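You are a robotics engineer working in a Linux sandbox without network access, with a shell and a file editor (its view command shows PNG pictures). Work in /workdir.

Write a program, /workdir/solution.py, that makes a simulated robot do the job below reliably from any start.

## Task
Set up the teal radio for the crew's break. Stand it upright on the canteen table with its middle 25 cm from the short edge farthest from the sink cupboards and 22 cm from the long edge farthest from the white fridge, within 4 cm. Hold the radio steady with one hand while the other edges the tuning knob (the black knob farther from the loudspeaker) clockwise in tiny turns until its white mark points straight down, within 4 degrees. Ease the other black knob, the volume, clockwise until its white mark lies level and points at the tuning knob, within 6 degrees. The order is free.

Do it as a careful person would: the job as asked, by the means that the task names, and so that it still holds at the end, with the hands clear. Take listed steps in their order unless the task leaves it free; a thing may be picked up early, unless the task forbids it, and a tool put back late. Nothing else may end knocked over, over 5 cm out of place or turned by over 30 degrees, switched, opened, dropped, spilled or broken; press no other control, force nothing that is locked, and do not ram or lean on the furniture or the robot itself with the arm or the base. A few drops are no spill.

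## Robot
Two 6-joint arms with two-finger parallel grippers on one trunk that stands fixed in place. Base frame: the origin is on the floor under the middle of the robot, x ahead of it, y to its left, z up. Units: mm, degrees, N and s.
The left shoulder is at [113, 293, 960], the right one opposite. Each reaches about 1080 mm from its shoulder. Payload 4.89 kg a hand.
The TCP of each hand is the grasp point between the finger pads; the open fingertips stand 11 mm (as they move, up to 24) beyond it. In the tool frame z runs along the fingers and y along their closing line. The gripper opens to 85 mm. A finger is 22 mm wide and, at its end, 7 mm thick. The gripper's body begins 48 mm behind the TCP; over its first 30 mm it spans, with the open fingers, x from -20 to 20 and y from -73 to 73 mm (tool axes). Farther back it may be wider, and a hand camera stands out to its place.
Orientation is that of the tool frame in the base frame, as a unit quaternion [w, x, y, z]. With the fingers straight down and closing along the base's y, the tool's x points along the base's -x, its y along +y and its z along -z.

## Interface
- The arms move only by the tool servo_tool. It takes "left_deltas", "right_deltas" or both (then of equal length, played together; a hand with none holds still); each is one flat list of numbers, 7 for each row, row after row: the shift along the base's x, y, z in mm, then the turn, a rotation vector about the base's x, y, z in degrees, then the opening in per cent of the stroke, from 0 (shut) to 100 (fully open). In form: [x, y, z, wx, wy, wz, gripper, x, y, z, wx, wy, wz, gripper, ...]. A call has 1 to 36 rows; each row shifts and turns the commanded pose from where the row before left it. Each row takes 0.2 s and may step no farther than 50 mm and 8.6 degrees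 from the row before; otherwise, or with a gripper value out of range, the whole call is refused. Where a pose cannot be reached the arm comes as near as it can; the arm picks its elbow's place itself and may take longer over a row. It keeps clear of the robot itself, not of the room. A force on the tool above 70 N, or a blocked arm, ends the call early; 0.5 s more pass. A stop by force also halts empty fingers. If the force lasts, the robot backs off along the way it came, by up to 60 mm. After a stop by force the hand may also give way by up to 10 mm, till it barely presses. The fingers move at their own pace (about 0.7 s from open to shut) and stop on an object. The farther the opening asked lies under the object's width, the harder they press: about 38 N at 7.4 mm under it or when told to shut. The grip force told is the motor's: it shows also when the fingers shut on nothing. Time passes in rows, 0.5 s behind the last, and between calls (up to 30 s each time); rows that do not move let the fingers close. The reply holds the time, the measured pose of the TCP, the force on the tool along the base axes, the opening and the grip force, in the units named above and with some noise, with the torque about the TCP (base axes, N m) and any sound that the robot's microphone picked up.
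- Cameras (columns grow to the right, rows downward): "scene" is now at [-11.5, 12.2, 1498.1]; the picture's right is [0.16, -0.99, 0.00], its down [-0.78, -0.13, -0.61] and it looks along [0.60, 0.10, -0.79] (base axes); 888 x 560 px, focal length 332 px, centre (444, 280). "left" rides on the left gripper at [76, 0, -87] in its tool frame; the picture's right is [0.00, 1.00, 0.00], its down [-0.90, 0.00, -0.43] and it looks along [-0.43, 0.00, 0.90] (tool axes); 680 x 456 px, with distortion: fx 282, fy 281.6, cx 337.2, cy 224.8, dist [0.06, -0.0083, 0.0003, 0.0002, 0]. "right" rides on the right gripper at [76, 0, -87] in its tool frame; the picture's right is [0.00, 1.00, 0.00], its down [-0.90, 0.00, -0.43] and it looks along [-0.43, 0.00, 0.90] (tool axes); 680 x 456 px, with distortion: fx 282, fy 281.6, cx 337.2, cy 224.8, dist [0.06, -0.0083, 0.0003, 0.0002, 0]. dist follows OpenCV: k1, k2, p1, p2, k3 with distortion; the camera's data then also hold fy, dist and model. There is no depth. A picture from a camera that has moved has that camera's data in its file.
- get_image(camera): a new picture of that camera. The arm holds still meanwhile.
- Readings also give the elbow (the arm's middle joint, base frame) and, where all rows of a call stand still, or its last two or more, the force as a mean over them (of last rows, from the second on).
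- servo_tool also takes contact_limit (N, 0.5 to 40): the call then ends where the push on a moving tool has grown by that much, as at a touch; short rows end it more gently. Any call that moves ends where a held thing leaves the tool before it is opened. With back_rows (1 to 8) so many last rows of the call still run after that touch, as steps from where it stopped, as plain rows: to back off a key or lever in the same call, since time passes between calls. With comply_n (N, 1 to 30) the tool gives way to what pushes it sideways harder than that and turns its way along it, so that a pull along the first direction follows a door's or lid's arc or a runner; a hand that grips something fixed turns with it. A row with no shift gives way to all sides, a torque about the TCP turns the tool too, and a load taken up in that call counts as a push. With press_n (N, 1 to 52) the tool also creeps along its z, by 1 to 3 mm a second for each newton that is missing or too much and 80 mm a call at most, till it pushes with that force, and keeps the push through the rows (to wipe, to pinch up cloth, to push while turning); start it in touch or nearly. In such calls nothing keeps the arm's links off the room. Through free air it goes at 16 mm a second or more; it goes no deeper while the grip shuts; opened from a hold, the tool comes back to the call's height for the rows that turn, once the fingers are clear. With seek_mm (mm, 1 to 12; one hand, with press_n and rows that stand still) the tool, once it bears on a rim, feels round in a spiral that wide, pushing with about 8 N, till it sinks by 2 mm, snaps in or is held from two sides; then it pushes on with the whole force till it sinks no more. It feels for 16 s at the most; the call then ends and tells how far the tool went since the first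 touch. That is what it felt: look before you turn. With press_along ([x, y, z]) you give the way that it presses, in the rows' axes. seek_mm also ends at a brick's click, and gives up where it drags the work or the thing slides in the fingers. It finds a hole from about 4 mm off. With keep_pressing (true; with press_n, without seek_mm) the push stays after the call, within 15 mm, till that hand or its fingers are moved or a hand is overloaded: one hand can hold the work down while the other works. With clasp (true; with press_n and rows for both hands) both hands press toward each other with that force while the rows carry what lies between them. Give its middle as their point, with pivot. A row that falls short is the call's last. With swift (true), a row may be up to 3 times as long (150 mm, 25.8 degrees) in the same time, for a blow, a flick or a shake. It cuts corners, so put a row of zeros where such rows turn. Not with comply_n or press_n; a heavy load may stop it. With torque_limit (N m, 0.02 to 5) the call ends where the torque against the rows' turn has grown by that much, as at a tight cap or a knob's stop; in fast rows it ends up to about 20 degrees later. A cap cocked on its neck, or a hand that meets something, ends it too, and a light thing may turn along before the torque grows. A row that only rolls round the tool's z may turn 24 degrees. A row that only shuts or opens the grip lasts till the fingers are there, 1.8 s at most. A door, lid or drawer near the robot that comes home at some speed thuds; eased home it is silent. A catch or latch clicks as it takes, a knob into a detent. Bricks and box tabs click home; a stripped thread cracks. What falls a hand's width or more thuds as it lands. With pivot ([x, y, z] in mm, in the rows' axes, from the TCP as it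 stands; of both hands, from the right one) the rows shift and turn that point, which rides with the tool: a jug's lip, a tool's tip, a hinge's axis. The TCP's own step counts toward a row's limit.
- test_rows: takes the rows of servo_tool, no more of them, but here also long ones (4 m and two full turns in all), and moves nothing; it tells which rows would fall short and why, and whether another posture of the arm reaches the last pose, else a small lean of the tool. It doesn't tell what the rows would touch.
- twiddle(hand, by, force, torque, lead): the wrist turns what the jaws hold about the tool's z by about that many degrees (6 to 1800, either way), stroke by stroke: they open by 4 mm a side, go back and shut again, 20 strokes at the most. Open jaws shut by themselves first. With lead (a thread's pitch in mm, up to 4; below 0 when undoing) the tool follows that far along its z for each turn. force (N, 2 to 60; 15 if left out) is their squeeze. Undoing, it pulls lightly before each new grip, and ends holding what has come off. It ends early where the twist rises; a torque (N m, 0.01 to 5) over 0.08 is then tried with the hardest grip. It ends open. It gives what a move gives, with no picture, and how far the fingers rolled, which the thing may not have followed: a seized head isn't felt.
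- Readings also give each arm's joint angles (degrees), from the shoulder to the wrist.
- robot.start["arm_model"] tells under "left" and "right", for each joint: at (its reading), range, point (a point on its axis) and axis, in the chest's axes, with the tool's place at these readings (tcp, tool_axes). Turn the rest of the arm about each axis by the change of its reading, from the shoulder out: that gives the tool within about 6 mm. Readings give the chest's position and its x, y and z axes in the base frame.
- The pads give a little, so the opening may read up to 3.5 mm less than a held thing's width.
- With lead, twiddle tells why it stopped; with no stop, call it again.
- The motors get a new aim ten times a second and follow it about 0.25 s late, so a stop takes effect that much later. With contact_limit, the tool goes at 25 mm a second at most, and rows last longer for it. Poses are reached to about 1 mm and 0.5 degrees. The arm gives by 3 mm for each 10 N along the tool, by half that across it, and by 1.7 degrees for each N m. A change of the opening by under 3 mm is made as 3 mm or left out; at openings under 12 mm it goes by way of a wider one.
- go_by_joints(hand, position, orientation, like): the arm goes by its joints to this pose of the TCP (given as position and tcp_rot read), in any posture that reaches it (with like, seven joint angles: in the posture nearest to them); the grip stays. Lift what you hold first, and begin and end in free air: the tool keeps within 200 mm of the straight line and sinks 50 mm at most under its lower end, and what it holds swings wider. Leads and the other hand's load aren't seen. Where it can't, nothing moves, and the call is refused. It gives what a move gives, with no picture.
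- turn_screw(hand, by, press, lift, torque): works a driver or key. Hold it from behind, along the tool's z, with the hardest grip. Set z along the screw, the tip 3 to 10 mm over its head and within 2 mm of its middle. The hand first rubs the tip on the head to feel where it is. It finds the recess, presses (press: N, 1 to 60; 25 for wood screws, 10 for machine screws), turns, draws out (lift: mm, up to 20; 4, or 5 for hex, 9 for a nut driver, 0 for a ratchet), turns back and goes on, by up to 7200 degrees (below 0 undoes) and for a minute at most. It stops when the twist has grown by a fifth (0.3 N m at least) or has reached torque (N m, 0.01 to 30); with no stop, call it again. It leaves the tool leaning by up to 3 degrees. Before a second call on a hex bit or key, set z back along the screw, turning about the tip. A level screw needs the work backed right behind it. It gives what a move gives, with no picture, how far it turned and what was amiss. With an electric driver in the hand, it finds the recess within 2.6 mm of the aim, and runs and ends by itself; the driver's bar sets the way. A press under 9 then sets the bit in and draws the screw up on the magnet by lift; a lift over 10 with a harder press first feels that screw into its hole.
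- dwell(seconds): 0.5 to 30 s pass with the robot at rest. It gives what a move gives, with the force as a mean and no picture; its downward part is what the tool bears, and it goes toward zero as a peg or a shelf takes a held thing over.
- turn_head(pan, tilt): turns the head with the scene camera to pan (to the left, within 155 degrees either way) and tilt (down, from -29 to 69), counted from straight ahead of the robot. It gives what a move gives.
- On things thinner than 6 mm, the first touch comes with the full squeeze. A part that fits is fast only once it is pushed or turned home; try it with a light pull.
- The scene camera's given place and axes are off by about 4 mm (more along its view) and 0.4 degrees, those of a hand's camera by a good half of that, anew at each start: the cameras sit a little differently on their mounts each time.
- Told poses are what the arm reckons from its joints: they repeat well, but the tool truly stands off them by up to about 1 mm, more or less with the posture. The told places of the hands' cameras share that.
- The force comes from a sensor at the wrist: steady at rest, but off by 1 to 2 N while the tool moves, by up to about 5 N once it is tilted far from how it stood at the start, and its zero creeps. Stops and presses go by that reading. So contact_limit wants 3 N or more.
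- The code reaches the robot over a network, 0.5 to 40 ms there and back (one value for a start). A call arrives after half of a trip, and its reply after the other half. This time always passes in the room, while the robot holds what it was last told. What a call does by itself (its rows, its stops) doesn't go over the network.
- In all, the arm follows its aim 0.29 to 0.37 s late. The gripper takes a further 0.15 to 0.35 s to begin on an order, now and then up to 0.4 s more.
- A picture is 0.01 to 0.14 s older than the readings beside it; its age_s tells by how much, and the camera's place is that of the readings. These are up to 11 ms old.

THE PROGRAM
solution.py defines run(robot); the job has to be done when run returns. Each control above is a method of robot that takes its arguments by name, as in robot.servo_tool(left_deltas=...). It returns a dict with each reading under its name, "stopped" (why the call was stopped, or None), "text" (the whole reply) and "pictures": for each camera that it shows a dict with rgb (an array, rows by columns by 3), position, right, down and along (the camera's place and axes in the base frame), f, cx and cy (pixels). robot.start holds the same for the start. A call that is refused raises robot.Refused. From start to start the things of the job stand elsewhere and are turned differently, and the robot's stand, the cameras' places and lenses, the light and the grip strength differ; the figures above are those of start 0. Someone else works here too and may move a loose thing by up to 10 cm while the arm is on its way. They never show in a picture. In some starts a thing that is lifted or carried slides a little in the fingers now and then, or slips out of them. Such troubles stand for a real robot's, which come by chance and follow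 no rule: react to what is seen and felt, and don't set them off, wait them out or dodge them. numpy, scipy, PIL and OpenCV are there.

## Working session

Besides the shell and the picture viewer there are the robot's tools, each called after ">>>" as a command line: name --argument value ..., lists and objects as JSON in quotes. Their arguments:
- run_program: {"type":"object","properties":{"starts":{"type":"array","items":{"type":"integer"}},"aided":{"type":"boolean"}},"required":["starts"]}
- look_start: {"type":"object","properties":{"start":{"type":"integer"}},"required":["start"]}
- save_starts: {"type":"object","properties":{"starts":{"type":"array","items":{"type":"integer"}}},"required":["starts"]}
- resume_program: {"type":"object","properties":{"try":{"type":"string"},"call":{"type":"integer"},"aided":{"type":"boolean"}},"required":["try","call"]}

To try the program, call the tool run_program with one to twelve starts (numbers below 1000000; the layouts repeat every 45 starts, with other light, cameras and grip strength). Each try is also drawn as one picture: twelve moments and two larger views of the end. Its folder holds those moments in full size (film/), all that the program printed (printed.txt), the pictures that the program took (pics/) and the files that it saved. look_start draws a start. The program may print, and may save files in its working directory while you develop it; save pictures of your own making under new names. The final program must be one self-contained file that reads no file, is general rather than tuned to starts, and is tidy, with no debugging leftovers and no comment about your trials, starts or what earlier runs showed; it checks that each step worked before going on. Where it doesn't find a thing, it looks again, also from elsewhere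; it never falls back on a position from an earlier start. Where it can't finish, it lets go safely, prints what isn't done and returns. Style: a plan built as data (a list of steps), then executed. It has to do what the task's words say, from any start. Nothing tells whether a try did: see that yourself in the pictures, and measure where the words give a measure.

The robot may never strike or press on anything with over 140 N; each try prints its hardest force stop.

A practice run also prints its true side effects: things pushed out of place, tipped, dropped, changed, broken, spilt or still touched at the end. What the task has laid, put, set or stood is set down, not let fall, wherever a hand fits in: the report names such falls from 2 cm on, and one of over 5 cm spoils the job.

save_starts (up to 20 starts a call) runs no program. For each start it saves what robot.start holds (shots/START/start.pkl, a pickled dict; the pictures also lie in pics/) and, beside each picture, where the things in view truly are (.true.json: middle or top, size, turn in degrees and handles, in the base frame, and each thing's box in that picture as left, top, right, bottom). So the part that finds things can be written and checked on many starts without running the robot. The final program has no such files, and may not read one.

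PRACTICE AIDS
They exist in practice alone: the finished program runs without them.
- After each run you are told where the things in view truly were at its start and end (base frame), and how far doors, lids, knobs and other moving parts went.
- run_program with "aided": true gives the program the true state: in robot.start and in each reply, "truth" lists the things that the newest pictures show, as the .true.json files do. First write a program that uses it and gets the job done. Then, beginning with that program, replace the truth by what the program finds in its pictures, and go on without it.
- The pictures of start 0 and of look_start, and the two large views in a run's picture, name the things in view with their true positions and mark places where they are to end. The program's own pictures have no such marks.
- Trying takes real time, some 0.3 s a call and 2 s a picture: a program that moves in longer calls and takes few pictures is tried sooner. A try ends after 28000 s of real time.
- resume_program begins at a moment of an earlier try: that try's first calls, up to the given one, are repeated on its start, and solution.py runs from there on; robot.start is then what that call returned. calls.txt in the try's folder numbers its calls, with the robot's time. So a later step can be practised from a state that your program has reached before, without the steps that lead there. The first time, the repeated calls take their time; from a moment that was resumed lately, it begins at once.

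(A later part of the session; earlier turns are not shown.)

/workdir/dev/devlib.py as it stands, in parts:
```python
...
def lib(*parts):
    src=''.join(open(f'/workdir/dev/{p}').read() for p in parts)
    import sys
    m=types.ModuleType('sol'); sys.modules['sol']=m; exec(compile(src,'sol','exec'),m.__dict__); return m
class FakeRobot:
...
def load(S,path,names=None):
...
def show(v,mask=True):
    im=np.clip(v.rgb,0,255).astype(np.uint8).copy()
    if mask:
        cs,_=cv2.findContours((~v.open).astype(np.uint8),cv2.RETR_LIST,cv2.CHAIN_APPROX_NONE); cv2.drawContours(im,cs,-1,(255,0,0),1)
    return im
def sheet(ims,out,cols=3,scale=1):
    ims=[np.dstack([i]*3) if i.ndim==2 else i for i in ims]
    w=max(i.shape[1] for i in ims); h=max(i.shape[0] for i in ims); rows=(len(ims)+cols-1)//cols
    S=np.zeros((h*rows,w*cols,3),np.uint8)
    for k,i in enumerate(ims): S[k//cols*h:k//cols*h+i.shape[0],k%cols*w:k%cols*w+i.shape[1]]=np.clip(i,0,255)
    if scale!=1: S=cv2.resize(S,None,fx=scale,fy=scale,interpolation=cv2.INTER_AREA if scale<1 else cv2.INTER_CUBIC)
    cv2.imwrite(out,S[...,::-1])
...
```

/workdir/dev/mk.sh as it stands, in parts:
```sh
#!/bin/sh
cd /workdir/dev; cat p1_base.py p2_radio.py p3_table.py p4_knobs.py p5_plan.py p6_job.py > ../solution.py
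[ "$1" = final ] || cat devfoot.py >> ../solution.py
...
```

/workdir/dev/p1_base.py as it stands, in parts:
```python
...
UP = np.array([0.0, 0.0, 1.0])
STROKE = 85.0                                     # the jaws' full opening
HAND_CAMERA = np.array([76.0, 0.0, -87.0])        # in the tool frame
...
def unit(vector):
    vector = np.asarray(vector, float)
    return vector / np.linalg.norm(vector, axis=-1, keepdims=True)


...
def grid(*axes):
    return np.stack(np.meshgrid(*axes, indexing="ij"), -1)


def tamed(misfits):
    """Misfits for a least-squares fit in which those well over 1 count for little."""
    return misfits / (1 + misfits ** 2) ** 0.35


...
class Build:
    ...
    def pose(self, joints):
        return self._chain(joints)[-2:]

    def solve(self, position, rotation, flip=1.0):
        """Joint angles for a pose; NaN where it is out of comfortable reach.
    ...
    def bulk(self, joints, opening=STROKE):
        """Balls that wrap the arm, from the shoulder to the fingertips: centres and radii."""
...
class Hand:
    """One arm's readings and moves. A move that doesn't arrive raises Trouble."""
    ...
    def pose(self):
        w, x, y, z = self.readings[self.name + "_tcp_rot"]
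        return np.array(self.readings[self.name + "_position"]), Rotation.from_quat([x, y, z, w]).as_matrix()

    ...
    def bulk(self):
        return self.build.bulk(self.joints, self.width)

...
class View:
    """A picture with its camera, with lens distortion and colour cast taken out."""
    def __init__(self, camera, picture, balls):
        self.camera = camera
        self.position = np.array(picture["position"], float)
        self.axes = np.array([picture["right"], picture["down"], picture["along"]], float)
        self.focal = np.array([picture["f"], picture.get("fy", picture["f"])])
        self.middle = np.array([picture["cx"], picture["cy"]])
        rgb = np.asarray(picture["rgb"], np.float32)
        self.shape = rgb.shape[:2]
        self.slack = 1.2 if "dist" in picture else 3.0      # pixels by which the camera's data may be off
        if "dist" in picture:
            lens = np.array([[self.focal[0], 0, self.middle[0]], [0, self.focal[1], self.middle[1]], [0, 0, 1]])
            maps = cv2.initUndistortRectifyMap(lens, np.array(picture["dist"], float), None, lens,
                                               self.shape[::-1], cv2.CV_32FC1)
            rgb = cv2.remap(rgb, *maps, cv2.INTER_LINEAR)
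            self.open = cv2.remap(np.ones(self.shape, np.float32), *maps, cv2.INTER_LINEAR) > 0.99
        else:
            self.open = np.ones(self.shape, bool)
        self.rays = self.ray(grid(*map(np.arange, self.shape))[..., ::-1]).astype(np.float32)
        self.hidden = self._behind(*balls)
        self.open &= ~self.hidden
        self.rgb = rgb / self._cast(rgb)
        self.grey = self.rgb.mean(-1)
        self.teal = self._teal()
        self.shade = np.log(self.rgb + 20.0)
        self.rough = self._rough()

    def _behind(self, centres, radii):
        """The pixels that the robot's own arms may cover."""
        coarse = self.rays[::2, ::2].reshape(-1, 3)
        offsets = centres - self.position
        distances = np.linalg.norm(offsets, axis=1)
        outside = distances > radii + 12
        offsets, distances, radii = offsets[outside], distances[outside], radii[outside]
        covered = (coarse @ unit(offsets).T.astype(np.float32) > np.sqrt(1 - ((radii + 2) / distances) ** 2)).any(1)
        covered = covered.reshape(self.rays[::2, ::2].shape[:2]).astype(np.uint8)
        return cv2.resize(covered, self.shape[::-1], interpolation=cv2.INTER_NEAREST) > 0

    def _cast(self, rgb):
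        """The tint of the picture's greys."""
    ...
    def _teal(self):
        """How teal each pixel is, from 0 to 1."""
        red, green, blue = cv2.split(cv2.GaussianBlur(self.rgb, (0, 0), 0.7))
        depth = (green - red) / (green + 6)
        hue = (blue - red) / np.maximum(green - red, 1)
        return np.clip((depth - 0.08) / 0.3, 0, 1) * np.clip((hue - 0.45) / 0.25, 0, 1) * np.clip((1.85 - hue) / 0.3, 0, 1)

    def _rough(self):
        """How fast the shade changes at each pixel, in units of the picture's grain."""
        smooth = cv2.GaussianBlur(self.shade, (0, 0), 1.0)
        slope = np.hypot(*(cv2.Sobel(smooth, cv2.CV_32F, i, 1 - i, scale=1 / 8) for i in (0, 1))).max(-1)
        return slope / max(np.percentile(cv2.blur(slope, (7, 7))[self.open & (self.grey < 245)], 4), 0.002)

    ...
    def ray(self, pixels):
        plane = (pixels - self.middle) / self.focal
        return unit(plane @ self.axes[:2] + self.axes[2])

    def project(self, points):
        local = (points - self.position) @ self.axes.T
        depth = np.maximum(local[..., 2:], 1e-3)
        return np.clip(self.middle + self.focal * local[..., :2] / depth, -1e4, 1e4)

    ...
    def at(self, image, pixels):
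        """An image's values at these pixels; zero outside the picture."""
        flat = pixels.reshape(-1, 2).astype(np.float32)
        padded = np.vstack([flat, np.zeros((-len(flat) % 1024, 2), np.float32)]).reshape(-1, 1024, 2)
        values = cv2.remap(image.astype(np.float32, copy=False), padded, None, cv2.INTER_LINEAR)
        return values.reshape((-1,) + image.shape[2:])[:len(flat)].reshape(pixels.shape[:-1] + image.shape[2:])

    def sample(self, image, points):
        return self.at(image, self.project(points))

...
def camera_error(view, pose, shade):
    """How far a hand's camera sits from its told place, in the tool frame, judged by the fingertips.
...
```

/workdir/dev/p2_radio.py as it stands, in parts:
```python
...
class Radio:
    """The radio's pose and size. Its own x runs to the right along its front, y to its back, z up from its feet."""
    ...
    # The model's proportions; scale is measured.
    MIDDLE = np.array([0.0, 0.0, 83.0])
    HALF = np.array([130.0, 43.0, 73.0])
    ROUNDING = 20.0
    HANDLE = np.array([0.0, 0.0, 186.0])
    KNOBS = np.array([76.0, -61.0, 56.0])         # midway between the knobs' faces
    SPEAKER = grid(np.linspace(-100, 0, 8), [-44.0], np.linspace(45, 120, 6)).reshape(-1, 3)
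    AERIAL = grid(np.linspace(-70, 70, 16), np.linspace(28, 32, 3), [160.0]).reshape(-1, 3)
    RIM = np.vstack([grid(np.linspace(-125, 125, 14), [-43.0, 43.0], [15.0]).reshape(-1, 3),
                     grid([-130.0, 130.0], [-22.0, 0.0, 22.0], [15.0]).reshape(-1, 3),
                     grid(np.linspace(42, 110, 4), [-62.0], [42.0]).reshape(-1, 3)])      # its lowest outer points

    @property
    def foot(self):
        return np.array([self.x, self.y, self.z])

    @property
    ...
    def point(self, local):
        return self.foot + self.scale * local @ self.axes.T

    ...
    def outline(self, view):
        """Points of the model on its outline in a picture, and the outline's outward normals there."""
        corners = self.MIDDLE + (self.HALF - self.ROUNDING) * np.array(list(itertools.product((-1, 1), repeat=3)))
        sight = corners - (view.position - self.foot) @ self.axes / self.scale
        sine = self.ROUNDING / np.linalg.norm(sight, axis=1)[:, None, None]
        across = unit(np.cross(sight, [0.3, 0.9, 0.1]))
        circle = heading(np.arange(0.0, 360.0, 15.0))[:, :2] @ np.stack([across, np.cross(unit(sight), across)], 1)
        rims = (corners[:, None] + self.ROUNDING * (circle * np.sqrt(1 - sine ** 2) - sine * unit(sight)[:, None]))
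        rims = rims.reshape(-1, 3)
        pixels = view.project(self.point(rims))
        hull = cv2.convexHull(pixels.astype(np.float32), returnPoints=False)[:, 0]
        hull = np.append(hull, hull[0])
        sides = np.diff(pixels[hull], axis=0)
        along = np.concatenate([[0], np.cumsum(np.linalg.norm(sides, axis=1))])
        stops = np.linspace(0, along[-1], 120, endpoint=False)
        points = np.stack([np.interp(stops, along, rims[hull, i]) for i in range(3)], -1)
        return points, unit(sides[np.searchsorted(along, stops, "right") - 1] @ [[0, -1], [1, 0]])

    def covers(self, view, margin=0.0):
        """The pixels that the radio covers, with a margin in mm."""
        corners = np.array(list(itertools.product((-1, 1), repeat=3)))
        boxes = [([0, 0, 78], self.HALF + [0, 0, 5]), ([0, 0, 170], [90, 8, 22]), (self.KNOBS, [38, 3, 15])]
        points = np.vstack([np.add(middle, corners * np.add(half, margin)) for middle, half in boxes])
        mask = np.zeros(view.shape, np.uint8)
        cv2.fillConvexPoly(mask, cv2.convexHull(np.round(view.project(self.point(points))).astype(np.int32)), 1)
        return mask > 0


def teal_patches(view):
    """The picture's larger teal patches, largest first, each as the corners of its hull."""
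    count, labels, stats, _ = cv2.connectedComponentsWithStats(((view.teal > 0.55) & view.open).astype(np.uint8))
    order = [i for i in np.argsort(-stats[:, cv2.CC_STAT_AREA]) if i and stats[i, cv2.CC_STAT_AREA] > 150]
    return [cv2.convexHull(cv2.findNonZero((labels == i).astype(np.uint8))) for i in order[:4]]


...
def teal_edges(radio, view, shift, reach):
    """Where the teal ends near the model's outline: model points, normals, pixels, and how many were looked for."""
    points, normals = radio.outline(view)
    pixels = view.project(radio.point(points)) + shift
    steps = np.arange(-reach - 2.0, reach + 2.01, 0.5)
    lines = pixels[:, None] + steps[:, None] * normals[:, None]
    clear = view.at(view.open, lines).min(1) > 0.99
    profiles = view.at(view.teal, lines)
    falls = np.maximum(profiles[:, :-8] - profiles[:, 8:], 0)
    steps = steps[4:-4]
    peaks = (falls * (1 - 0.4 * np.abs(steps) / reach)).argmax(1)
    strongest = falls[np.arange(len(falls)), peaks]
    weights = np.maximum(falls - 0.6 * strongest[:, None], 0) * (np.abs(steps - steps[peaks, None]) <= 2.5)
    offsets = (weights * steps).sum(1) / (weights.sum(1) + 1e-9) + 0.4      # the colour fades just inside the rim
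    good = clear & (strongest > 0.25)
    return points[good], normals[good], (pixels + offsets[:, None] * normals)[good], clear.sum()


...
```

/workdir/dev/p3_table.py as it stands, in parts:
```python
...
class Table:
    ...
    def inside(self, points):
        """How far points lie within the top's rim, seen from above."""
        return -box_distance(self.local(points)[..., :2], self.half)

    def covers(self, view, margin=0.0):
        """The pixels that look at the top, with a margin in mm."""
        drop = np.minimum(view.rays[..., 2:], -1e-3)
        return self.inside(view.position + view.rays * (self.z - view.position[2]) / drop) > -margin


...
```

```bash
cd /workdir/runs && ls 011_start120/pics/*.png | xargs -n1 basename | tr '\n' ' '; ls 011_start123/pics/*.png | xargs -n1 basename | tr '\n' ' '; cat 011_start120/calls.txt | tr '\n' ';'
```

```text
000_left.png 000_right.png 000_scene.png 007_scene.png 009_left.png 013_right.png 017_left.png 021_right.png 025_scene.png 027_left.png 031_right.png 035_left.png 039_right.png 043_right.png 047_right.png 056_scene.png 058_left.png 062_right.png 066_right.png 070_right.png 073_right.png 078_scene.png 080_left.png 084_right.png 088_right.png 091_right.png 098_scene.png 000_left.png 000_right.png 000_scene.png 007_scene.png 009_left.png 013_right.png 017_left.png 021_right.png 025_left.png 029_right.png 033_left.png 037_left.png 046_scene.png 048_left.png 052_right.png 056_left.png 060_left.png 069_scene.png 071_left.png 075_right.png 079_left.png 083_left.png 091_scene.png 093_left.png 096_right.png 102_left.png 105_left.png 117_scene.png 119_left.png 122_right.png 126_left.png 129_left.png 142_left.png 144_left.png 149_scene.png 151_left.png 154_right.png 158_left.png 161_left.png 172_left.png 178_left.png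 181_left.png 190_right.png 192_right.png 195_right.png 199_right.png 204_right.png 210_right.png 215_right.png 221_right.png 226_right.png 232_right.png 237_right.png 242_right.png 248_right.png 254_right.png 259_right.png 265_right.png 282_scene.png 284_left.png 287_right.png 291_left.png 294_left.png 303_right.png 305_right.png 307_right.png 311_right.png 317_right.png 322_right.png 327_right.png 1 2.3 s servo_tool;2 4.1 s servo_tool;3 7.7 s servo_tool;4 10.8 s servo_tool;5 11.8 s turn_head;6 11.8 s get_image;7 14.7 s servo_tool;8 14.7 s get_image;9 17.6 s servo_tool;10 19.9 s servo_tool;11 19.9 s get_image;12 22.4 s servo_tool;13 26.0 s servo_tool;14 26.1 s get_image;15 29.8 s servo_tool;16 32.4 s servo_tool;17 32.4 s get_image;18 35.3 s servo_tool;19 38.9 s turn_head;20 38.9 s get_image;21 41.8 s servo_tool;22 41.8 s get_image;23 44.7 s servo_tool;24 47.8 s servo_tool;25 47.8 s get_image;26 51.1 s servo_tool;27 55.0 s servo_tool;28 55.0 s get_image;29 58.4 s servo_tool;30 60.4 s servo_tool;31 60.4 s get_image;32 62.8 s servo_tool;33 71.5 s servo_tool;34 71.5 s get_image;35 74.0 s servo_tool;36 79.8 s servo_tool;37 79.8 s get_image;38 83.5 s servo_tool;39 85.3 s servo_tool;40 88.2 s servo_tool;41 92.4 s servo_tool;42 93.8 s servo_tool;43 95.0 s turn_head;44 95.0 s get_image;45 97.8 s servo_tool;46 97.8 s get_image;47 100.8 s servo_tool;48 103.0 s servo_tool;49 103.0 s get_image;50 105.5 s servo_tool;51 114.5 s servo_tool;52 114.5 s get_image;53 116.2 s servo_tool;54 121.9 s servo_tool;55 121.9 s get_image;56 124.7 s servo_tool;57 125.9 s servo_tool;58 126.2 s get_image;59 130.8 s servo_tool;60 133.1 s servo_tool;61 134.3 s turn_head;62 134.6 s get_image;63 137.8 s servo_tool;64 138.0 s get_image;65 141.2 s servo_tool;66 143.7 s servo_tool;67 143.9 s get_image;68 146.6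 s servo_tool;69 156.1 s servo_tool;70 156.4 s get_image;71 158.3 s servo_tool;72 164.2 s servo_tool;73 164.4 s get_image;74 167.6 s servo_tool;75 172.1 s servo_tool;76 174.3 s servo_tool;77 175.8 s turn_head;78 176.1 s get_image;
```

```bash
cd /workdir/dev && cat >> devlib.py <<'E'
def load_log(S,path,want=lambda step,cam,rd,n:True):
    """yields (view, readings, truth, step, call) with camera errors calibrated as in the job"""
    st,log,state=pickle.load(open(path,'rb')); shades={'left':[],'right':[]}; err={'left':np.zeros(3),'right':np.zeros(3)}
    for step,cam,p,rd,th,n in log:
        hands={h:S.Hand(FakeRobot(st),rd,h) for h in ('left','right')}
        cal=cam in hands and hands[cam].width>84 and len(shades[cam])<6
        w=want(step,cam,rd,n)
        if not (cal or w): continue
        p=dict(p); p['rgb']=cv2.imdecode(p['rgb'],1)
        hs=[h.bulk() for h in hands.values()]
        v=S.View(cam,p,(np.vstack([h[0] for h in hs]),np.concatenate([h[1] for h in hs])))
        if cal:
            shades[cam].append(v.shade.mean(-1)); err[cam]=S.camera_error(v,hands[cam].pose,np.mean(shades[cam],0))
        if cam in hands: v.position+=hands[cam].pose[1]@err[cam]
        if w: yield v,rd,th,step,n
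def logs(pat='*'):
    return sorted(glob.glob(f'/workdir/runs/{pat}/log.pkl'))
E
cat > t_close.py <<'E'
from devlib import *
S=lib('p1_base.py','p2_radio.py')
for path in logs():
    st,log,state=pickle.load(open(path,'rb'))
    seq=[]
    for l in log:
        t=l[4].get('radio')
        k=(tuple(t['centre'][:2]),t['yaw'])
        if not seq or seq[-1][1]!=k: seq.append((l[5],k))
    print(path.split('/')[-2],t['size'],seq[:4])
ims=[]
for path in ('/workdir/runs/011_start123/log.pkl','/workdir/runs/011_start96/log.pkl','/workdir/runs/011_start132/log.pkl'):
    for v,rd,th,step,n in load_log(S,path,lambda step,cam,rd,n: step.startswith('stand the') and (n<33 or 150<n<165 and 'place' in step)):
        t=th['radio']; r=S.Radio(*t['centre'][:2],t['foot_top_z'][0],t['yaw'])
        im=show(v)
        for q in v.project(r.point(r.outline(v)[0])): cv2.circle(im,tuple(np.round(q).astype(int).tolist()),2,(255,0,255),-1)
        for q in S.teal_edges(r,v,0,12)[2]: cv2.circle(im,tuple(np.round(q).astype(int).tolist()),2,(255,255,0),-1)
        ims.append(im)
sheet(ims,'/tmp/a.png',cols=2,scale=0.9)
E
python3 t_close.py
```

```text
010_start0 [260.0, 86.0, 192.0] [(6, ((772.0, 217.0), 97.0)), (40, ((686.0, 170.0), -62.0))]
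011_start103 [260.0, 86.0, 192.0] [(6, ((840.0, 200.0), -55.0)), (40, ((715.0, 16.0), -132.0)), (80, ((715.0, 17.0), -132.0)), (95, ((715.0, 16.0), -131.0))]
011_start105 [260.0, 86.0, 192.0] [(6, ((556.0, -418.0), 145.0)), (39, ((453.0, -464.0), -161.0))]
011_start109 [260.0, 86.0, 192.0] [(6, ((905.0, 278.0), 153.0)), (40, ((656.0, 94.0), -69.0))]
011_start111 [260.0, 86.0, 192.0] [(6, ((793.0, 40.0), 161.0)), (39, ((913.0, -92.0), -145.0)), (68, ((913.0, -92.0), -146.0)), (113, ((913.0, -92.0), -145.0))]
011_start123 [260.0, 86.0, 192.0] [(6, ((969.0, 283.0), -138.0)), (116, ((649.0, 140.0), -62.0)), (143, ((652.0, 132.0), -62.0)), (159, ((651.0, 131.0), -62.0))]
011_start128 [260.0, 86.0, 192.0] [(6, ((479.0, -515.0), 173.0)), (39, ((497.0, -404.0), -167.0)), (78, ((496.0, -404.0), -167.0)), (83, ((497.0, -404.0), -167.0))]
011_start131 [260.0, 86.0, 192.0] [(6, ((516.0, 593.0), 127.0)), (56, ((463.0, 445.0), -40.0)), (90, ((463.0, 444.0), -40.0)), (120, ((462.0, 444.0), -40.0))]
011_start132 [260.0, 86.0, 192.0] [(6, ((854.0, 63.0), 26.0)), (39, ((904.0, 12.0), -33.0)), (118, ((903.0, 11.0), -33.0)), (138, ((903.0, 12.0), -33.0))]
011_start93 [260.0, 86.0, 192.0] [(6, ((891.0, 294.0), -80.0)), (39, ((631.0, 102.0), -68.0)), (113, ((630.0, 102.0), -68.0))]
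011_start96 [260.0, 86.0, 192.0] [(6, ((822.0, -561.0), 6.0)), (41, ((593.0, -300.0), -170.0))]
```

View /tmp/a.png

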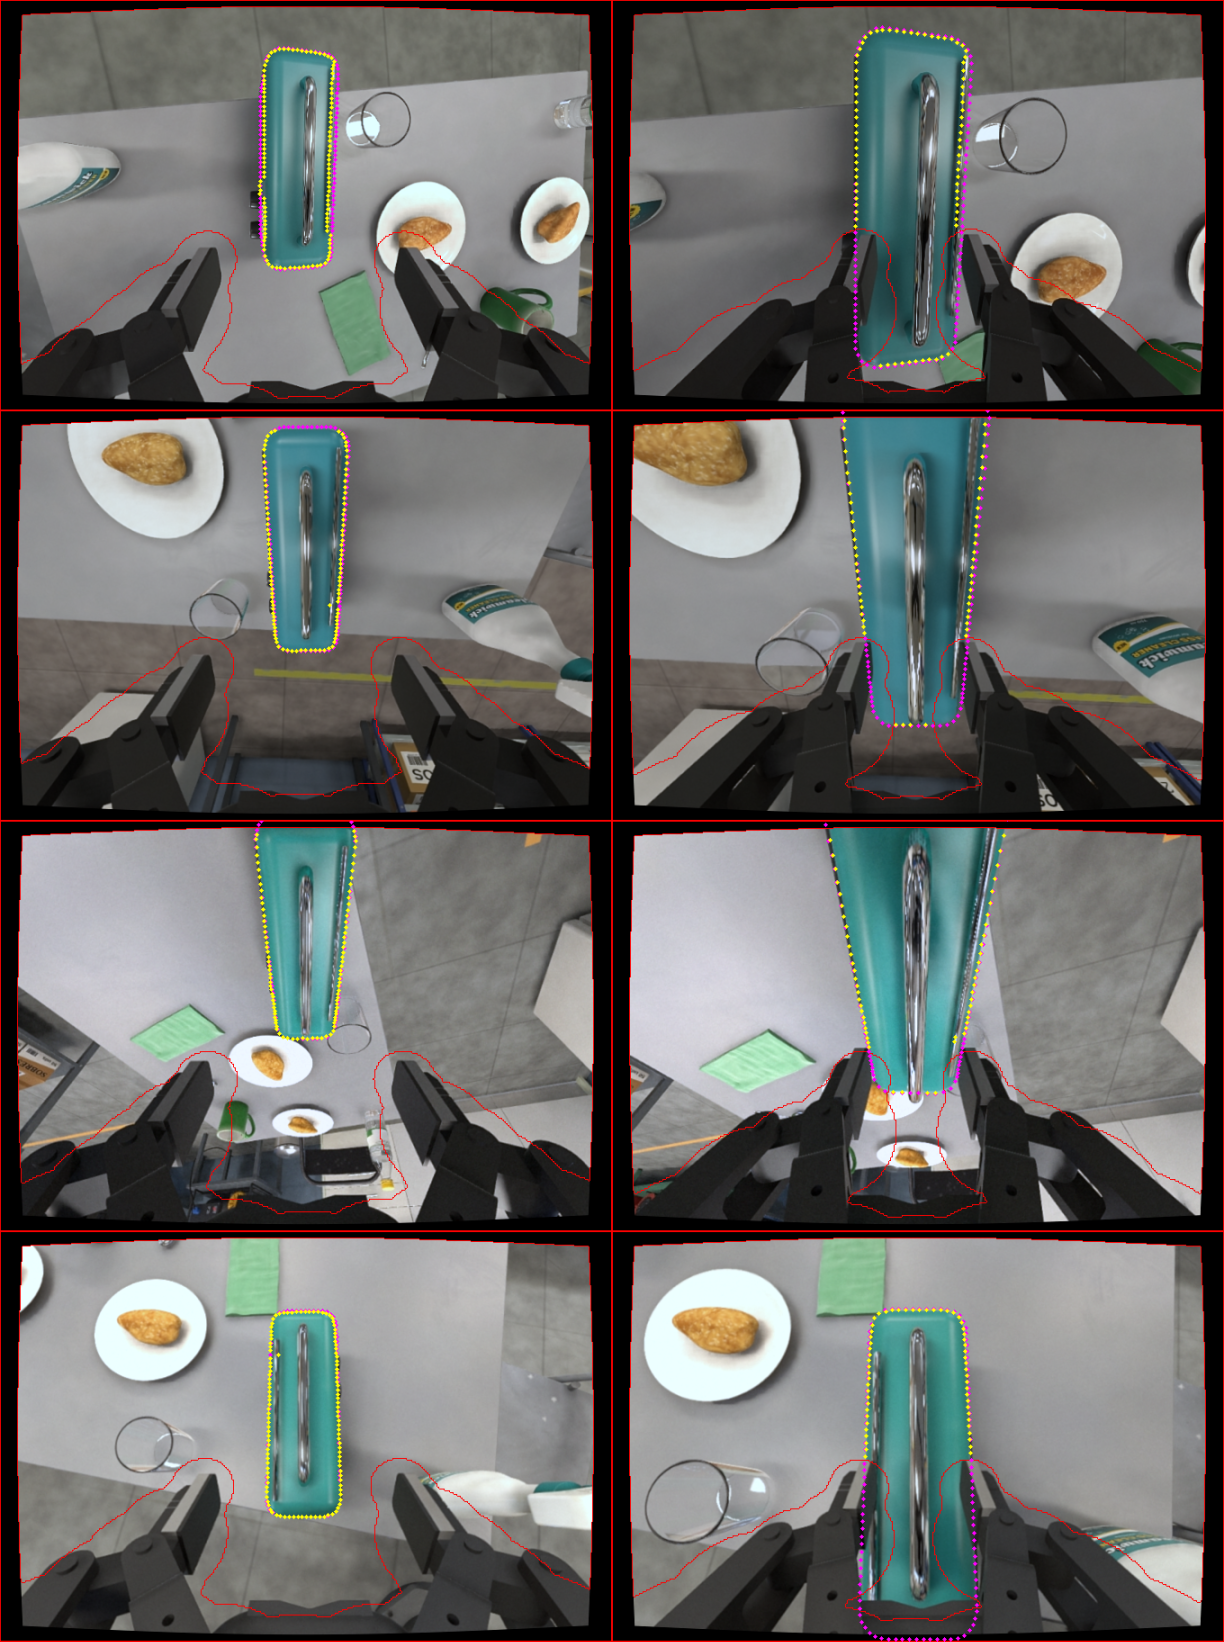

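```bash
cd /workdir/runs && sed -n '/^\[198/,/^\[242/p' 011_start123/dev.txt | sed -e 's/servo_tool//' -e "s/'//g" | cut -c1-200 | head -48;  sed -n '/^\[273/,/^\[289/p' 011_start123/dev.txt | sed -e 's/servo_tool//' -e "s/'//g" | cut -c1-200
```

```text
[198 820s] set_knob radio err [-0.5  0.5  0.2] yaw -0.0 sc 0.991 
   199  [right_deltas] l [650.6, 131.1, 924.8] F[1.8, 0.1, 0.8] w11.6 g20.1 r [585.3, 36.5, 793.1] F[-0.2, -0.1, -0.4] w33.6 g0.1 t461.1 []
   200  [right_deltas] l [650.6, 131.1, 924.8] F[1.7, 0.6, 0.9] w11.6 g20.1 r [606.1, -3.9, 792.6] F[-0.2, 0.0, -0.6] w33.6 g0.0 t463.1 []
   201  [right_deltas, contact_limit] l [650.6, 131.1, 924.8] F[2.1, 0.5, 1.1] w11.6 g20.1 r [633.2, 9.8, 793.8] F[-0.4, -0.3, -0.4] w33.6 g0.1 t465.8 []
  tuning rest 40.6 [140.0, 90.0]
   203  [right_deltas] l [650.6, 131.1, 924.8] F[2.3, 0.2, 1.0] w11.6 g19.1 r [633.2, 9.7, 793.8] F[-0.7, -0.5, -0.3] w26.8 g4.4 t471.9 []
   204  [right_deltas] l [650.6, 131.1, 924.8] F[1.6, -0.1, 1.7] w11.6 g19.6 r [633.2, 9.6, 793.8] F[-0.1, -0.4, -0.7] w26.8 g4.4 t473.5 []
   205  [right_deltas] l [650.6, 131.1, 924.8] F[1.6, -0.1, 1.1] w11.6 g19.8 r [633.1, 9.7, 793.8] F[-0.2, -0.1, -0.7] w33.6 g0.0 t474.9 []
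   206  [right_deltas] l [650.6, 131.1, 924.8] F[2.0, 0.1, 1.0] w11.6 g19.8 r [633.3, 9.4, 793.4] F[-0.4, -0.2, -0.6] w33.6 g0.1 t476.3 []
  tuning rest 35.7 [143.9, 90.0]
   208  [right_deltas] l [650.6, 131.1, 924.8] F[1.8, 0.3, 1.0] w11.6 g20.2 r [633.2, 9.6, 793.4] F[-0.8, 0.1, -0.6] w26.8 g5.4 t477.9 []
   209  [right_deltas] l [650.5, 131.1, 924.8] F[1.7, 0.3, 1.2] w11.6 g19.9 r [633.2, 9.5, 793.3] F[-0.2, 0.1, -0.7] w26.8 g5.5 t479.4 []
   210  [right_deltas] l [650.6, 131.1, 924.8] F[1.7, 0.6, 0.6] w11.6 g20.0 r [633.2, 9.5, 793.3] F[-0.1, -0.2, -1.0] w33.6 g0.0 t480.8 []
   211  [right_deltas] l [650.6, 131.1, 924.8] F[1.7, 0.3, 0.9] w11.6 g19.6 r [632.9, 10.6, 793.1] F[-0.4, -0.2, -0.8] w33.6 g0.0 t482.3 []
  tuning rest 30.8 [147.8, 90.0]
   213  [right_deltas] l [650.6, 131.1, 924.8] F[1.6, 0.8, 0.6] w11.6 g19.8 r [633.1, 10.0, 793.0] F[0.6, -2.6, -0.8] w26.4 g3.6 t488.5 []
   214  [right_deltas] l [650.6, 131.1, 924.8] F[1.6, 0.4, 1.1] w11.6 g20.3 r [633.1, 10.0, 793.0] F[0.8, -2.5, -0.6] w26.4 g4.1 t494.3 []
   215  [right_deltas] l [650.5, 131.1, 924.8] F[1.5, 0.7, 0.6] w11.6 g20.2 r [633.1, 9.9, 793.2] F[-0.2, -1.1, -0.5] w26.4 g3.8 t495.9 []
   216  [right_deltas] l [650.6, 131.1, 924.8] F[1.6, 0.4, 0.8] w11.6 g20.3 r [633.1, 9.9, 793.2] F[-0.1, 0.0, -0.7] w33.2 g0.1 t497.3 []
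   217  [right_deltas] l [650.5, 131.1, 924.8] F[1.5, 0.6, 1.0] w11.6 g19.7 r [633.2, 9.7, 792.9] F[-0.2, 0.2, -0.6] w33.6 g0.0 t498.7 []
  tuning rest 30.3 [150.0, 90.0]
   219  [right_deltas] l [650.6, 131.1, 924.8] F[1.6, 0.5, 1.0] w11.6 g19.9 r [633.2, 9.7, 793.0] F[0.0, -0.2, -0.5] w26.8 g4.8 t500.5 []
   220  [right_deltas] l [650.5, 131.1, 924.8] F[1.9, 0.4, 0.7] w11.6 g19.7 r [633.2, 9.7, 792.9] F[0.1, 0.1, -0.4] w26.8 g4.3 t502.1 []
   221  [right_deltas] l [650.5, 131.1, 924.8] F[1.6, 0.3, 1.0] w11.6 g19.7 r [633.1, 10.9, 793.1] F[-0.1, -0.3, -0.3] w33.6 g0.0 t503.5 []
   222  [right_deltas] l [650.6, 131.1, 924.8] F[1.8, 0.2, 0.8] w11.6 g20.1 r [633.4, 9.1, 793.1] F[-0.3, -0.1, -0.7] w33.6 g0.1 t504.9 []
  tuning rest 25.2 [153.6, 90.0]
   224  [right_deltas] l [650.6, 131.1, 924.8] F[1.8, 0.1, 0.8] w11.6 g19.7 r [633.1, 9.6, 793.2] F[-1.4, 1.7, -0.3] w26.8 g4.2 t506.7 []
   225  [right_deltas] l [650.5, 131.1, 924.8] F[1.5, 0.1, 0.7] w11.6 g19.8 r [633.0, 9.6, 793.0] F[-0.9, 3.1, -0.2] w26.8 g3.9 t508.3 []
   226  [right_deltas] l [650.6, 131.1, 924.8] F[1.9, 0.1, 0.7] w11.6 g20.3 r [633.1, 9.2, 793.7] F[-0.2, -0.4, -0.6] w33.6 g0.1 t510.0 []
   227  [right_deltas] l [650.6, 131.1, 924.8] F[1.9, 0.4, 1.0] w11.6 g19.4 r [633.1, 9.2, 792.4] F[-0.1, -0.2, -0.8] w33.6 g0.0 t511.3 []
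  tuning rest 22.4 [156.3, 90.0]
   229  [right_deltas] l [650.6, 131.1, 924.8] F[1.7, 0.6, 0.8] w11.6 g20.1 r [632.9, 9.6, 792.5] F[-0.4, -0.4, -0.7] w26.8 g3.8 t517.5 []
   230  [right_deltas] l [650.6, 131.1, 924.8] F[1.7, 0.5, 0.8] w11.6 g20.2 r [632.9, 9.5, 792.5] F[-0.2, -0.3, -0.8] w26.8 g3.5 t518.4 []
[230 938s] set_knob radio err [-0.5  0.5  0.2] yaw -0.0 sc 0.991 
   231  [right_deltas] l [650.6, 131.1, 924.8] F[1.8, 0.4, 1.0] w11.6 g19.8 r [632.8, 9.6, 792.5] F[-0.3, -0.2, -0.9] w33.6 g0.0 t519.8 []
   232  [right_deltas] l [650.5, 131.1, 924.8] F[1.6, 0.7, 1.0] w11.6 g20.5 r [606.3, -4.0, 793.4] F[0.0, 0.0, -0.3] w34.0 g0.0 t521.4 []
   233  [right_deltas] l [650.6, 131.1, 924.8] F[1.6, 0.5, 1.3] w11.6 g19.7 r [566.9, 2.3, 852.0] F[0.0, 0.1, -0.9] w34.0 g0.0 t523.6 []
   234  [right_deltas] l [650.5, 131.1, 924.8] F[1.7, 0.5, 1.0] w11.6 g19.6 r [567.0, 2.0, 1120.1] F[-0.2, -0.2, -0.9] w34.0 g0.0 t528.3 []
   235  [right_deltas] l [650.5, 131.1, 924.8] F[1.7, 1.1, 0.4] w11.6 g19.8 r [650.9, -285.9, 1215.4] F[0.0, -0.3, -0.3] w34.0 g0.0 t531.5 []
   236  [left_deltas] l [650.7, 130.7, 924.7] F[0.4, 0.1, -0.2] w44.0 g0.0 r [650.9, -285.8, 1215.3] F[-0.2, 0.0, -0.4] w34.0 g0.1 t533.2 []
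   237  [left_deltas] l [649.5, 132.6, 977.1] F[0.4, 0.0, -0.2] w44.4 g0.0 r [650.8, -285.7, 1215.3] F[-0.2, -0.2, -0.1] w34.0 g0.1 t535.1 []
   238  [left_deltas] l [649.6, 130.9, 1098.2] F[-0.2, -0.1, 0.0] w44.4 g0.1 r [650.8, -285.8, 1215.3] F[-0.3, -0.2, 0.0] w34.0 g0.0 t538.2 []
   239  [left_deltas] l [509.1, 286.5, 1209.5] F[0.3, 0.4, -0.3] w44.4 g0.0 r [650.8, -285.8, 1215.4] F[0.0, -0.8, 0.2] w34.0 g0.0 t541.2 []
   240  [left_deltas] l [509.2, 286.4, 1209.5] F[0.1, 0.1, -0.5] w85.2 g0.1 r [650.9, -286.0, 1215.3] F[0.2, -0.8, 0.3] w34.0 g0.1 t543.4 []
   241 go_by_joints [hand, position, orientation, like] l [509.2, 286.3, 1209.5] F[0.3, 0.0, -0.2] w85.2 g0.1 r [509.1, -286.0, 1209.7] F[1.1, 0.1, -0.5] w34.0 g0.1 t547.9 []
   242  [right_deltas] l [509.2, 286.4, 1209.5] F[0.1, -0.1, -0.2] w85.2 g0.0 r [509.4, -285.7, 1209.6] F[0.8, -0.3, -0.6] w85.2 g0.0 t549.6 []
[242 985s] raise_hands radio err [-1.5 -0.5  0.2] yaw -0.0 sc 0.991 
[273 1102s] set_knob radio err [-0.5 -0.3 -2.5] yaw 0.1 sc 0.998 
   274  [right_deltas] l [649.8, 131.1, 922.7] F[1.6, 0.6, 0.8] w11.6 g20.0 r [584.2, 36.9, 791.7] F[-0.5, -0.2, -0.3] w34.0 g0.1 t614.5 []
   275  [right_deltas] l [649.9, 131.1, 922.7] F[1.5, 0.8, 0.8] w11.6 g19.2 r [607.3, -4.6, 792.3] F[-0.2, -0.2, -0.5] w34.0 g0.1 t616.6 []
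   276  [right_deltas, contact_limit] l [649.9, 131.1, 922.7] F[1.6, 0.9, 0.8] w11.6 g20.0 r [633.5, 9.5, 792.2] F[-0.6, -0.2, -0.3] w34.0 g0.0 t619.4 []
  tuning rest 23.7 [156.3, 90.0]
   278  [right_deltas] l [649.9, 131.0, 922.7] F[1.6, 0.5, 0.7] w11.6 g19.8 r [633.4, 9.7, 792.3] F[-1.3, 1.3, -0.3] w27.2 g5.8 t625.6 []
   279  [right_deltas] l [649.8, 131.0, 922.7] F[1.3, 0.2, 0.5] w11.6 g19.7 r [633.4, 9.7, 792.3] F[-1.0, 0.0, -0.2] w27.2 g5.4 t627.2 []
   280  [right_deltas] l [649.9, 131.0, 922.7] F[1.3, 0.7, 0.7] w11.6 g19.7 r [633.4, 9.7, 792.2] F[-0.5, -0.2, -0.2] w34.0 g0.1 t628.6 []
   281  [right_deltas] l [649.9, 131.0, 922.7] F[1.7, 0.2, 1.4] w11.6 g19.7 r [633.3, 9.9, 792.2] F[-0.5, -0.4, -0.4] w34.0 g0.0 t630.0 []
  tuning rest 18.4 [160.5, 90.0]
   283  [right_deltas] l [649.9, 131.0, 922.7] F[1.8, 0.3, 0.8] w11.6 g19.7 r [633.2, 9.9, 792.2] F[-1.1, 0.3, -0.2] w26.8 g4.4 t636.2 []
   284  [right_deltas] l [649.9, 131.0, 922.7] F[1.7, 0.6, 1.0] w11.6 g19.4 r [633.2, 9.9, 792.1] F[-0.5, -0.1, -0.1] w26.8 g4.3 t637.9 []
   285  [right_deltas] l [649.9, 131.0, 922.7] F[1.5, 0.2, 0.6] w11.6 g19.7 r [633.2, 9.9, 792.1] F[-0.7, -0.1, -0.1] w34.0 g0.1 t639.3 []
   286  [right_deltas] l [649.9, 131.1, 922.7] F[1.7, 0.6, 0.6] w11.6 g19.9 r [634.3, 10.1, 793.2] F[-0.5, 0.0, -0.4] w34.0 g0.0 t640.7 []
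  tuning rest 15.2 [164.5, 90.0]
   288  [right_deltas] l [649.9, 131.0, 922.7] F[1.8, 0.2, 1.0] w11.6 g19.4 r [634.2, 10.3, 793.2] F[-1.4, 1.0, -0.4] w26.8 g3.8 t647.0 []
   289  [right_deltas] l [649.9, 131.0, 922.7] F[1.8, 0.4, 0.3] w11.6 g20.3 r [634.2, 10.3, 793.2] F[-1.3, 0.5, -0.3] w26.8 g3.7 t653.0 []
[289 1187s] set_knob radio err [-0.5 -0.3 -2.5] yaw 0.1 sc 0.998 
```

```bash
cd /workdir/dev && python3 - <<'E'
import re
s=open('p1_base.py').read()
s=s.replace('''        self.rays = self.ray(grid(*map(np.arange, self.shape))[..., ::-1]).astype(np.float32)
        self.hidden = self._behind(*balls)
        self.open &= ~self.hidden
        self.rgb = rgb / self._cast(rgb)
        self.grey = self.rgb.mean(-1)
        self.teal = self._teal()
        self.shade = np.log(self.rgb + 20.0)
        self.rough = self._rough()
''','''        self.open &= ~self._behind(*balls)
        self.rgb = rgb / self._cast(rgb)
        self.teal = self._teal()
''')
s=s.replace('''        coarse = self.rays[::2, ::2].reshape(-1, 3)
        offsets = centres - self.position
        distances = np.linalg.norm(offsets, axis=1)
        outside = distances > radii + 12
        offsets, distances, radii = offsets[outside], distances[outside], radii[outside]
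        covered = (coarse @ unit(offsets).T.astype(np.float32) > np.sqrt(1 - ((radii + 2) / distances) ** 2)).any(1)
        covered = covered.reshape(self.rays[::2, ::2].shape[:2]).astype(np.uint8)
        return cv2.resize(covered, self.shape[::-1], interpolation=cv2.INTER_NEAREST) > 0
''','''        rays = self.rays(stride=2)
        covered = np.zeros(rays.shape[:2], np.uint8)
        for offset, radius in zip(centres - self.position, radii):
            away = np.linalg.norm(offset)
            if away > radius + 12:
                covered |= rays @ offset.astype(np.float32) > np.sqrt(away ** 2 - (radius + 2) ** 2)
        return cv2.resize(covered, self.shape[::-1], interpolation=cv2.INTER_NEAREST) > 0
''')
s=s.replace('''    def _rough(self):
        """How fast the shade changes at each pixel, in units of the picture's grain."""
        smooth = cv2.GaussianBlur(self.shade, (0, 0), 1.0)''','''    def grey(self):
        return self.rgb.mean(-1)

    def shade(self):
        return np.log(self.rgb + 20.0)

    def rough(self):
        """How fast the shade changes at each pixel, in units of the picture's grain."""
        smooth = cv2.GaussianBlur(self.shade(), (0, 0), 1.0)''')
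s=s.replace("(self.grey < 245)","(self.grey() < 245)")
s=s.replace('''    def project(self, points):
        local =''','''    def rays(self, stride=1):
        return self.ray(grid(*(np.arange(0, size, stride) for size in self.shape))[..., ::-1]).astype(np.float32)

    def project(self, points):
        local =''')
open('p1_base.py','w').write(s)
for f in ('p3_table.py','p6_job.py','devlib.py'):
    s=open(f).read()
    s=re.sub(r'\b(view|v)\.(shade|rough|grey)\b(?!\()',r'\1.\2()',s)
    s=s.replace('''        drop = np.minimum(view.rays[..., 2:], -1e-3)
        return self.inside(view.position + view.rays * (self.z - view.position[2]) / drop) > -margin''','''        rays = view.rays()
        return self.inside(view.position + rays * (self.z - view.position[2]) / np.minimum(rays[..., 2:], -1e-3)) > -margin''')
    open(f,'w').write(s)
E
cat > t_face.py <<'E'
from devlib import *
S=lib('p1_base.py','p2_radio.py')
ims=[]
for v,rd,th,step,n in load_log(S,'/workdir/runs/010_start0/log.pkl',lambda step,cam,rd,n: step.startswith('find the knobs') or step.startswith('hold')):
    t=th['radio']; r=S.Radio(*t['centre'][:2],t['foot_top_z'][0],t['yaw'])
    if step.startswith('hold'):
        for z in (160,184):
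            P=S.grid(np.arange(-140,140,.5),np.arange(50,-50,-.5),[z])[:,:,0].transpose(1,0,2); ims.append(v.sample(v.rgb,r.point(P)))
        ims[-2:]=[np.vstack(ims[-2:])]
    else:
        P=S.grid(np.arange(-140,140,.5),[-43.5],np.arange(200,0,-.5))[:,0].transpose(1,0,2); ims.append(v.sample(v.rgb,r.point(P)))
    im=ims[-1]; im[::40,::4]=255; im[::4,::40]=255
sheet(ims[:2]+ims[3:],'/tmp/a.png',cols=2)
E
python3 t_face.py
```

```text
(no output)
```

View /tmp/a.png

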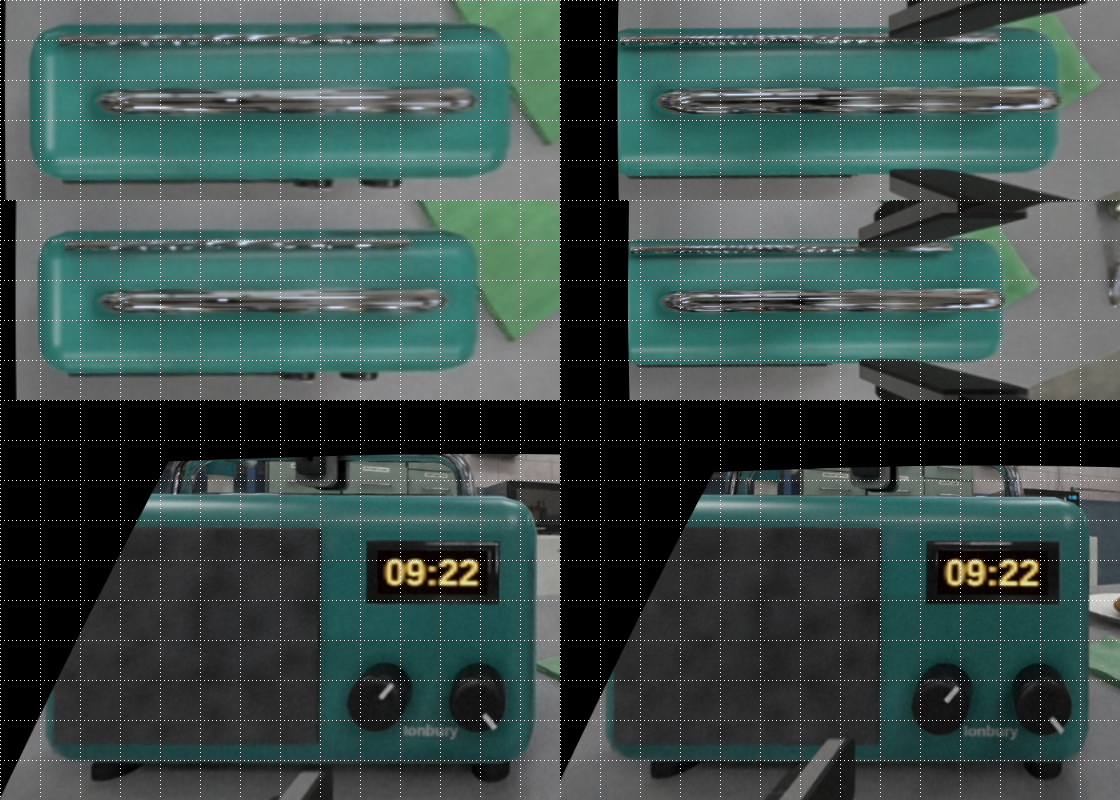

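```bash
cd /workdir/dev && python3 - <<'E'
s=open('p2_radio.py').read()
s=s.replace('''    RIM = np.vstack([grid(''','''    TRIM = [([-15, 31, 160], [96, 4, 4]), ([0, 0, 184], [80, 6, 6]), ([-85, 0, 170], [7, 6, 16]),
            ([85, 0, 170], [7, 6, 16]), ([-46, -44, 82], [67, 2, 55]), ([77, -44, 114], [33, 2, 16]),
            ([76, -51, 56], [37, 8, 14])]         # aerial, handle, loudspeaker, display, knobs: middle and half size
    RIM = np.vstack([grid(''')
s=s.replace('''        corners = self.MIDDLE + (self.HALF - self.ROUNDING) * np.array(list(itertools.product((-1, 1), repeat=3)))
''','''        corners = self.MIDDLE + (self.HALF - self.ROUNDING) * CORNERS
''')
a=s.index('    def covers(self, view, margin=0.0):'); b=s.index('def teal_patches')
s=s[:a]+'''    def _mask(self, view, clouds):
        mask = np.zeros(view.shape, np.uint8)
        for cloud in clouds:
            cv2.fillConvexPoly(mask, cv2.convexHull(np.round(view.project(self.point(cloud))).astype(np.int32)), 1)
        return mask

    def covers(self, view, margin=0.0):
        """The pixels that the radio covers, with a margin in mm."""
        boxes = [([0, 0, 78], self.HALF + [0, 0, 5])] + self.TRIM
        return self._mask(view, [np.vstack([middle + CORNERS * np.add(half, margin) for middle, half in boxes])]) > 0

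    def trim(self, view):
        """The pixels on and next to its parts that aren't teal."""
        return cv2.dilate(self._mask(view, [middle + CORNERS * half for middle, half in self.TRIM]), np.ones((3, 3), np.uint8))


'''+s[b:]
s=s.replace('''    clear = view.at(view.open, lines).min(1) > 0.99
''','''    clear = (view.at(view.open, lines).min(1) > 0.99) & (view.at(radio.trim(view), pixels - shift) < 0.01)
''')
open('p2_radio.py','w').write(s)
s=open('p1_base.py').read()
s=s.replace('''STROKE = 85.0 ''','''CORNERS = np.array(list(itertools.product((-1.0, 1.0), repeat=3)))
STROKE = 85.0 ''')
open('p1_base.py','w').write(s)
E
cat > t_cal.py <<'E'
from devlib import *
from scipy import optimize
S=lib('p1_base.py','p2_radio.py')
# collect edge pixels per (run, radio pose), hand views only
groups=[]
for path in logs():
    g={}
    for v,rd,th,step,n in load_log(S,path,lambda step,cam,rd,n: cam!='scene' and n<175 and not 'knob' in step and not 'marks' in step):
        t=th['radio']
        if t['tilt']>1: break
        r=S.Radio(*t['centre'][:2],t['foot_top_z'][0],t['yaw'])
        e=S.teal_edges(r,v,0,5)
        if len(e[0])<30: continue
        v.rgb=v.teal=v.open=None
        g.setdefault(r,[]).append((v,e[2]))
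    groups+=list(g.items())
pickle.dump([(tuple(vars(r).values()),[(vars(v),p) for v,p in l]) for r,l in groups],open('/tmp/cal.pkl','wb'))
print(len(groups),sum(len(l) for r,l in groups))
E
time python3 t_cal.py
cat > t_cal2.py <<'E'
from devlib import *
from scipy import optimize
S=lib('p1_base.py','p2_radio.py')
G=[]
for r,l in pickle.load(open('/tmp/cal.pkl','rb')):
    for d,p in l:
        v=S.View.__new__(S.View); v.__dict__.update(d); G.append((S.Radio(*r),v,p))
def res(q,raw=False):
    S.Radio.HALF=np.array([q[0],q[1],(q[3]-q[2])/2]); S.Radio.MIDDLE=np.array([0,q[6],(q[2]+q[3])/2]); S.Radio.ROUNDING=q[4]
    out=[]
    for r,v,p in G:
        pts,nr=r.outline(v); px=v.project(r.point(pts))
        d=np.einsum('ijk,jk->ij',p[:,None]-px,nr); j=d.argmax(1); e=d.max(1)+q[5]
        N=nr[j]; sh=np.linalg.solve(N.T@N+np.eye(2)*6,N.T@np.clip(e,-3,3))
        out.append(e-N@sh)
    out=np.concatenate(out)
    return out if raw else S.tamed(out)
q0=np.array([130,43,10,156,20,0,0.])
print(np.std(res(q0)))
f=optimize.least_squares(res,q0+.1,diff_step=None,x_scale=1,max_nfev=15,jac=lambda q:np.stack([(res(q+d)-res(q-d))/.4 for d in .2*np.eye(7)],1))
print(f.x.round(2),np.std(f.fun))
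E
time python3 t_cal2.py
```

```text
25 131
0.46401309655757583
[ 1.2921e+02  4.2190e+01  6.0100e+00  1.5494e+02  2.0110e+01 -2.3000e-01
 -1.1000e-01] 0.35720839722108066
real	0m25.436s
user	0m25.296s
sys	0m1.101s

real	0m6.067s
user	0m7.034s
sys	0m0.028s
```

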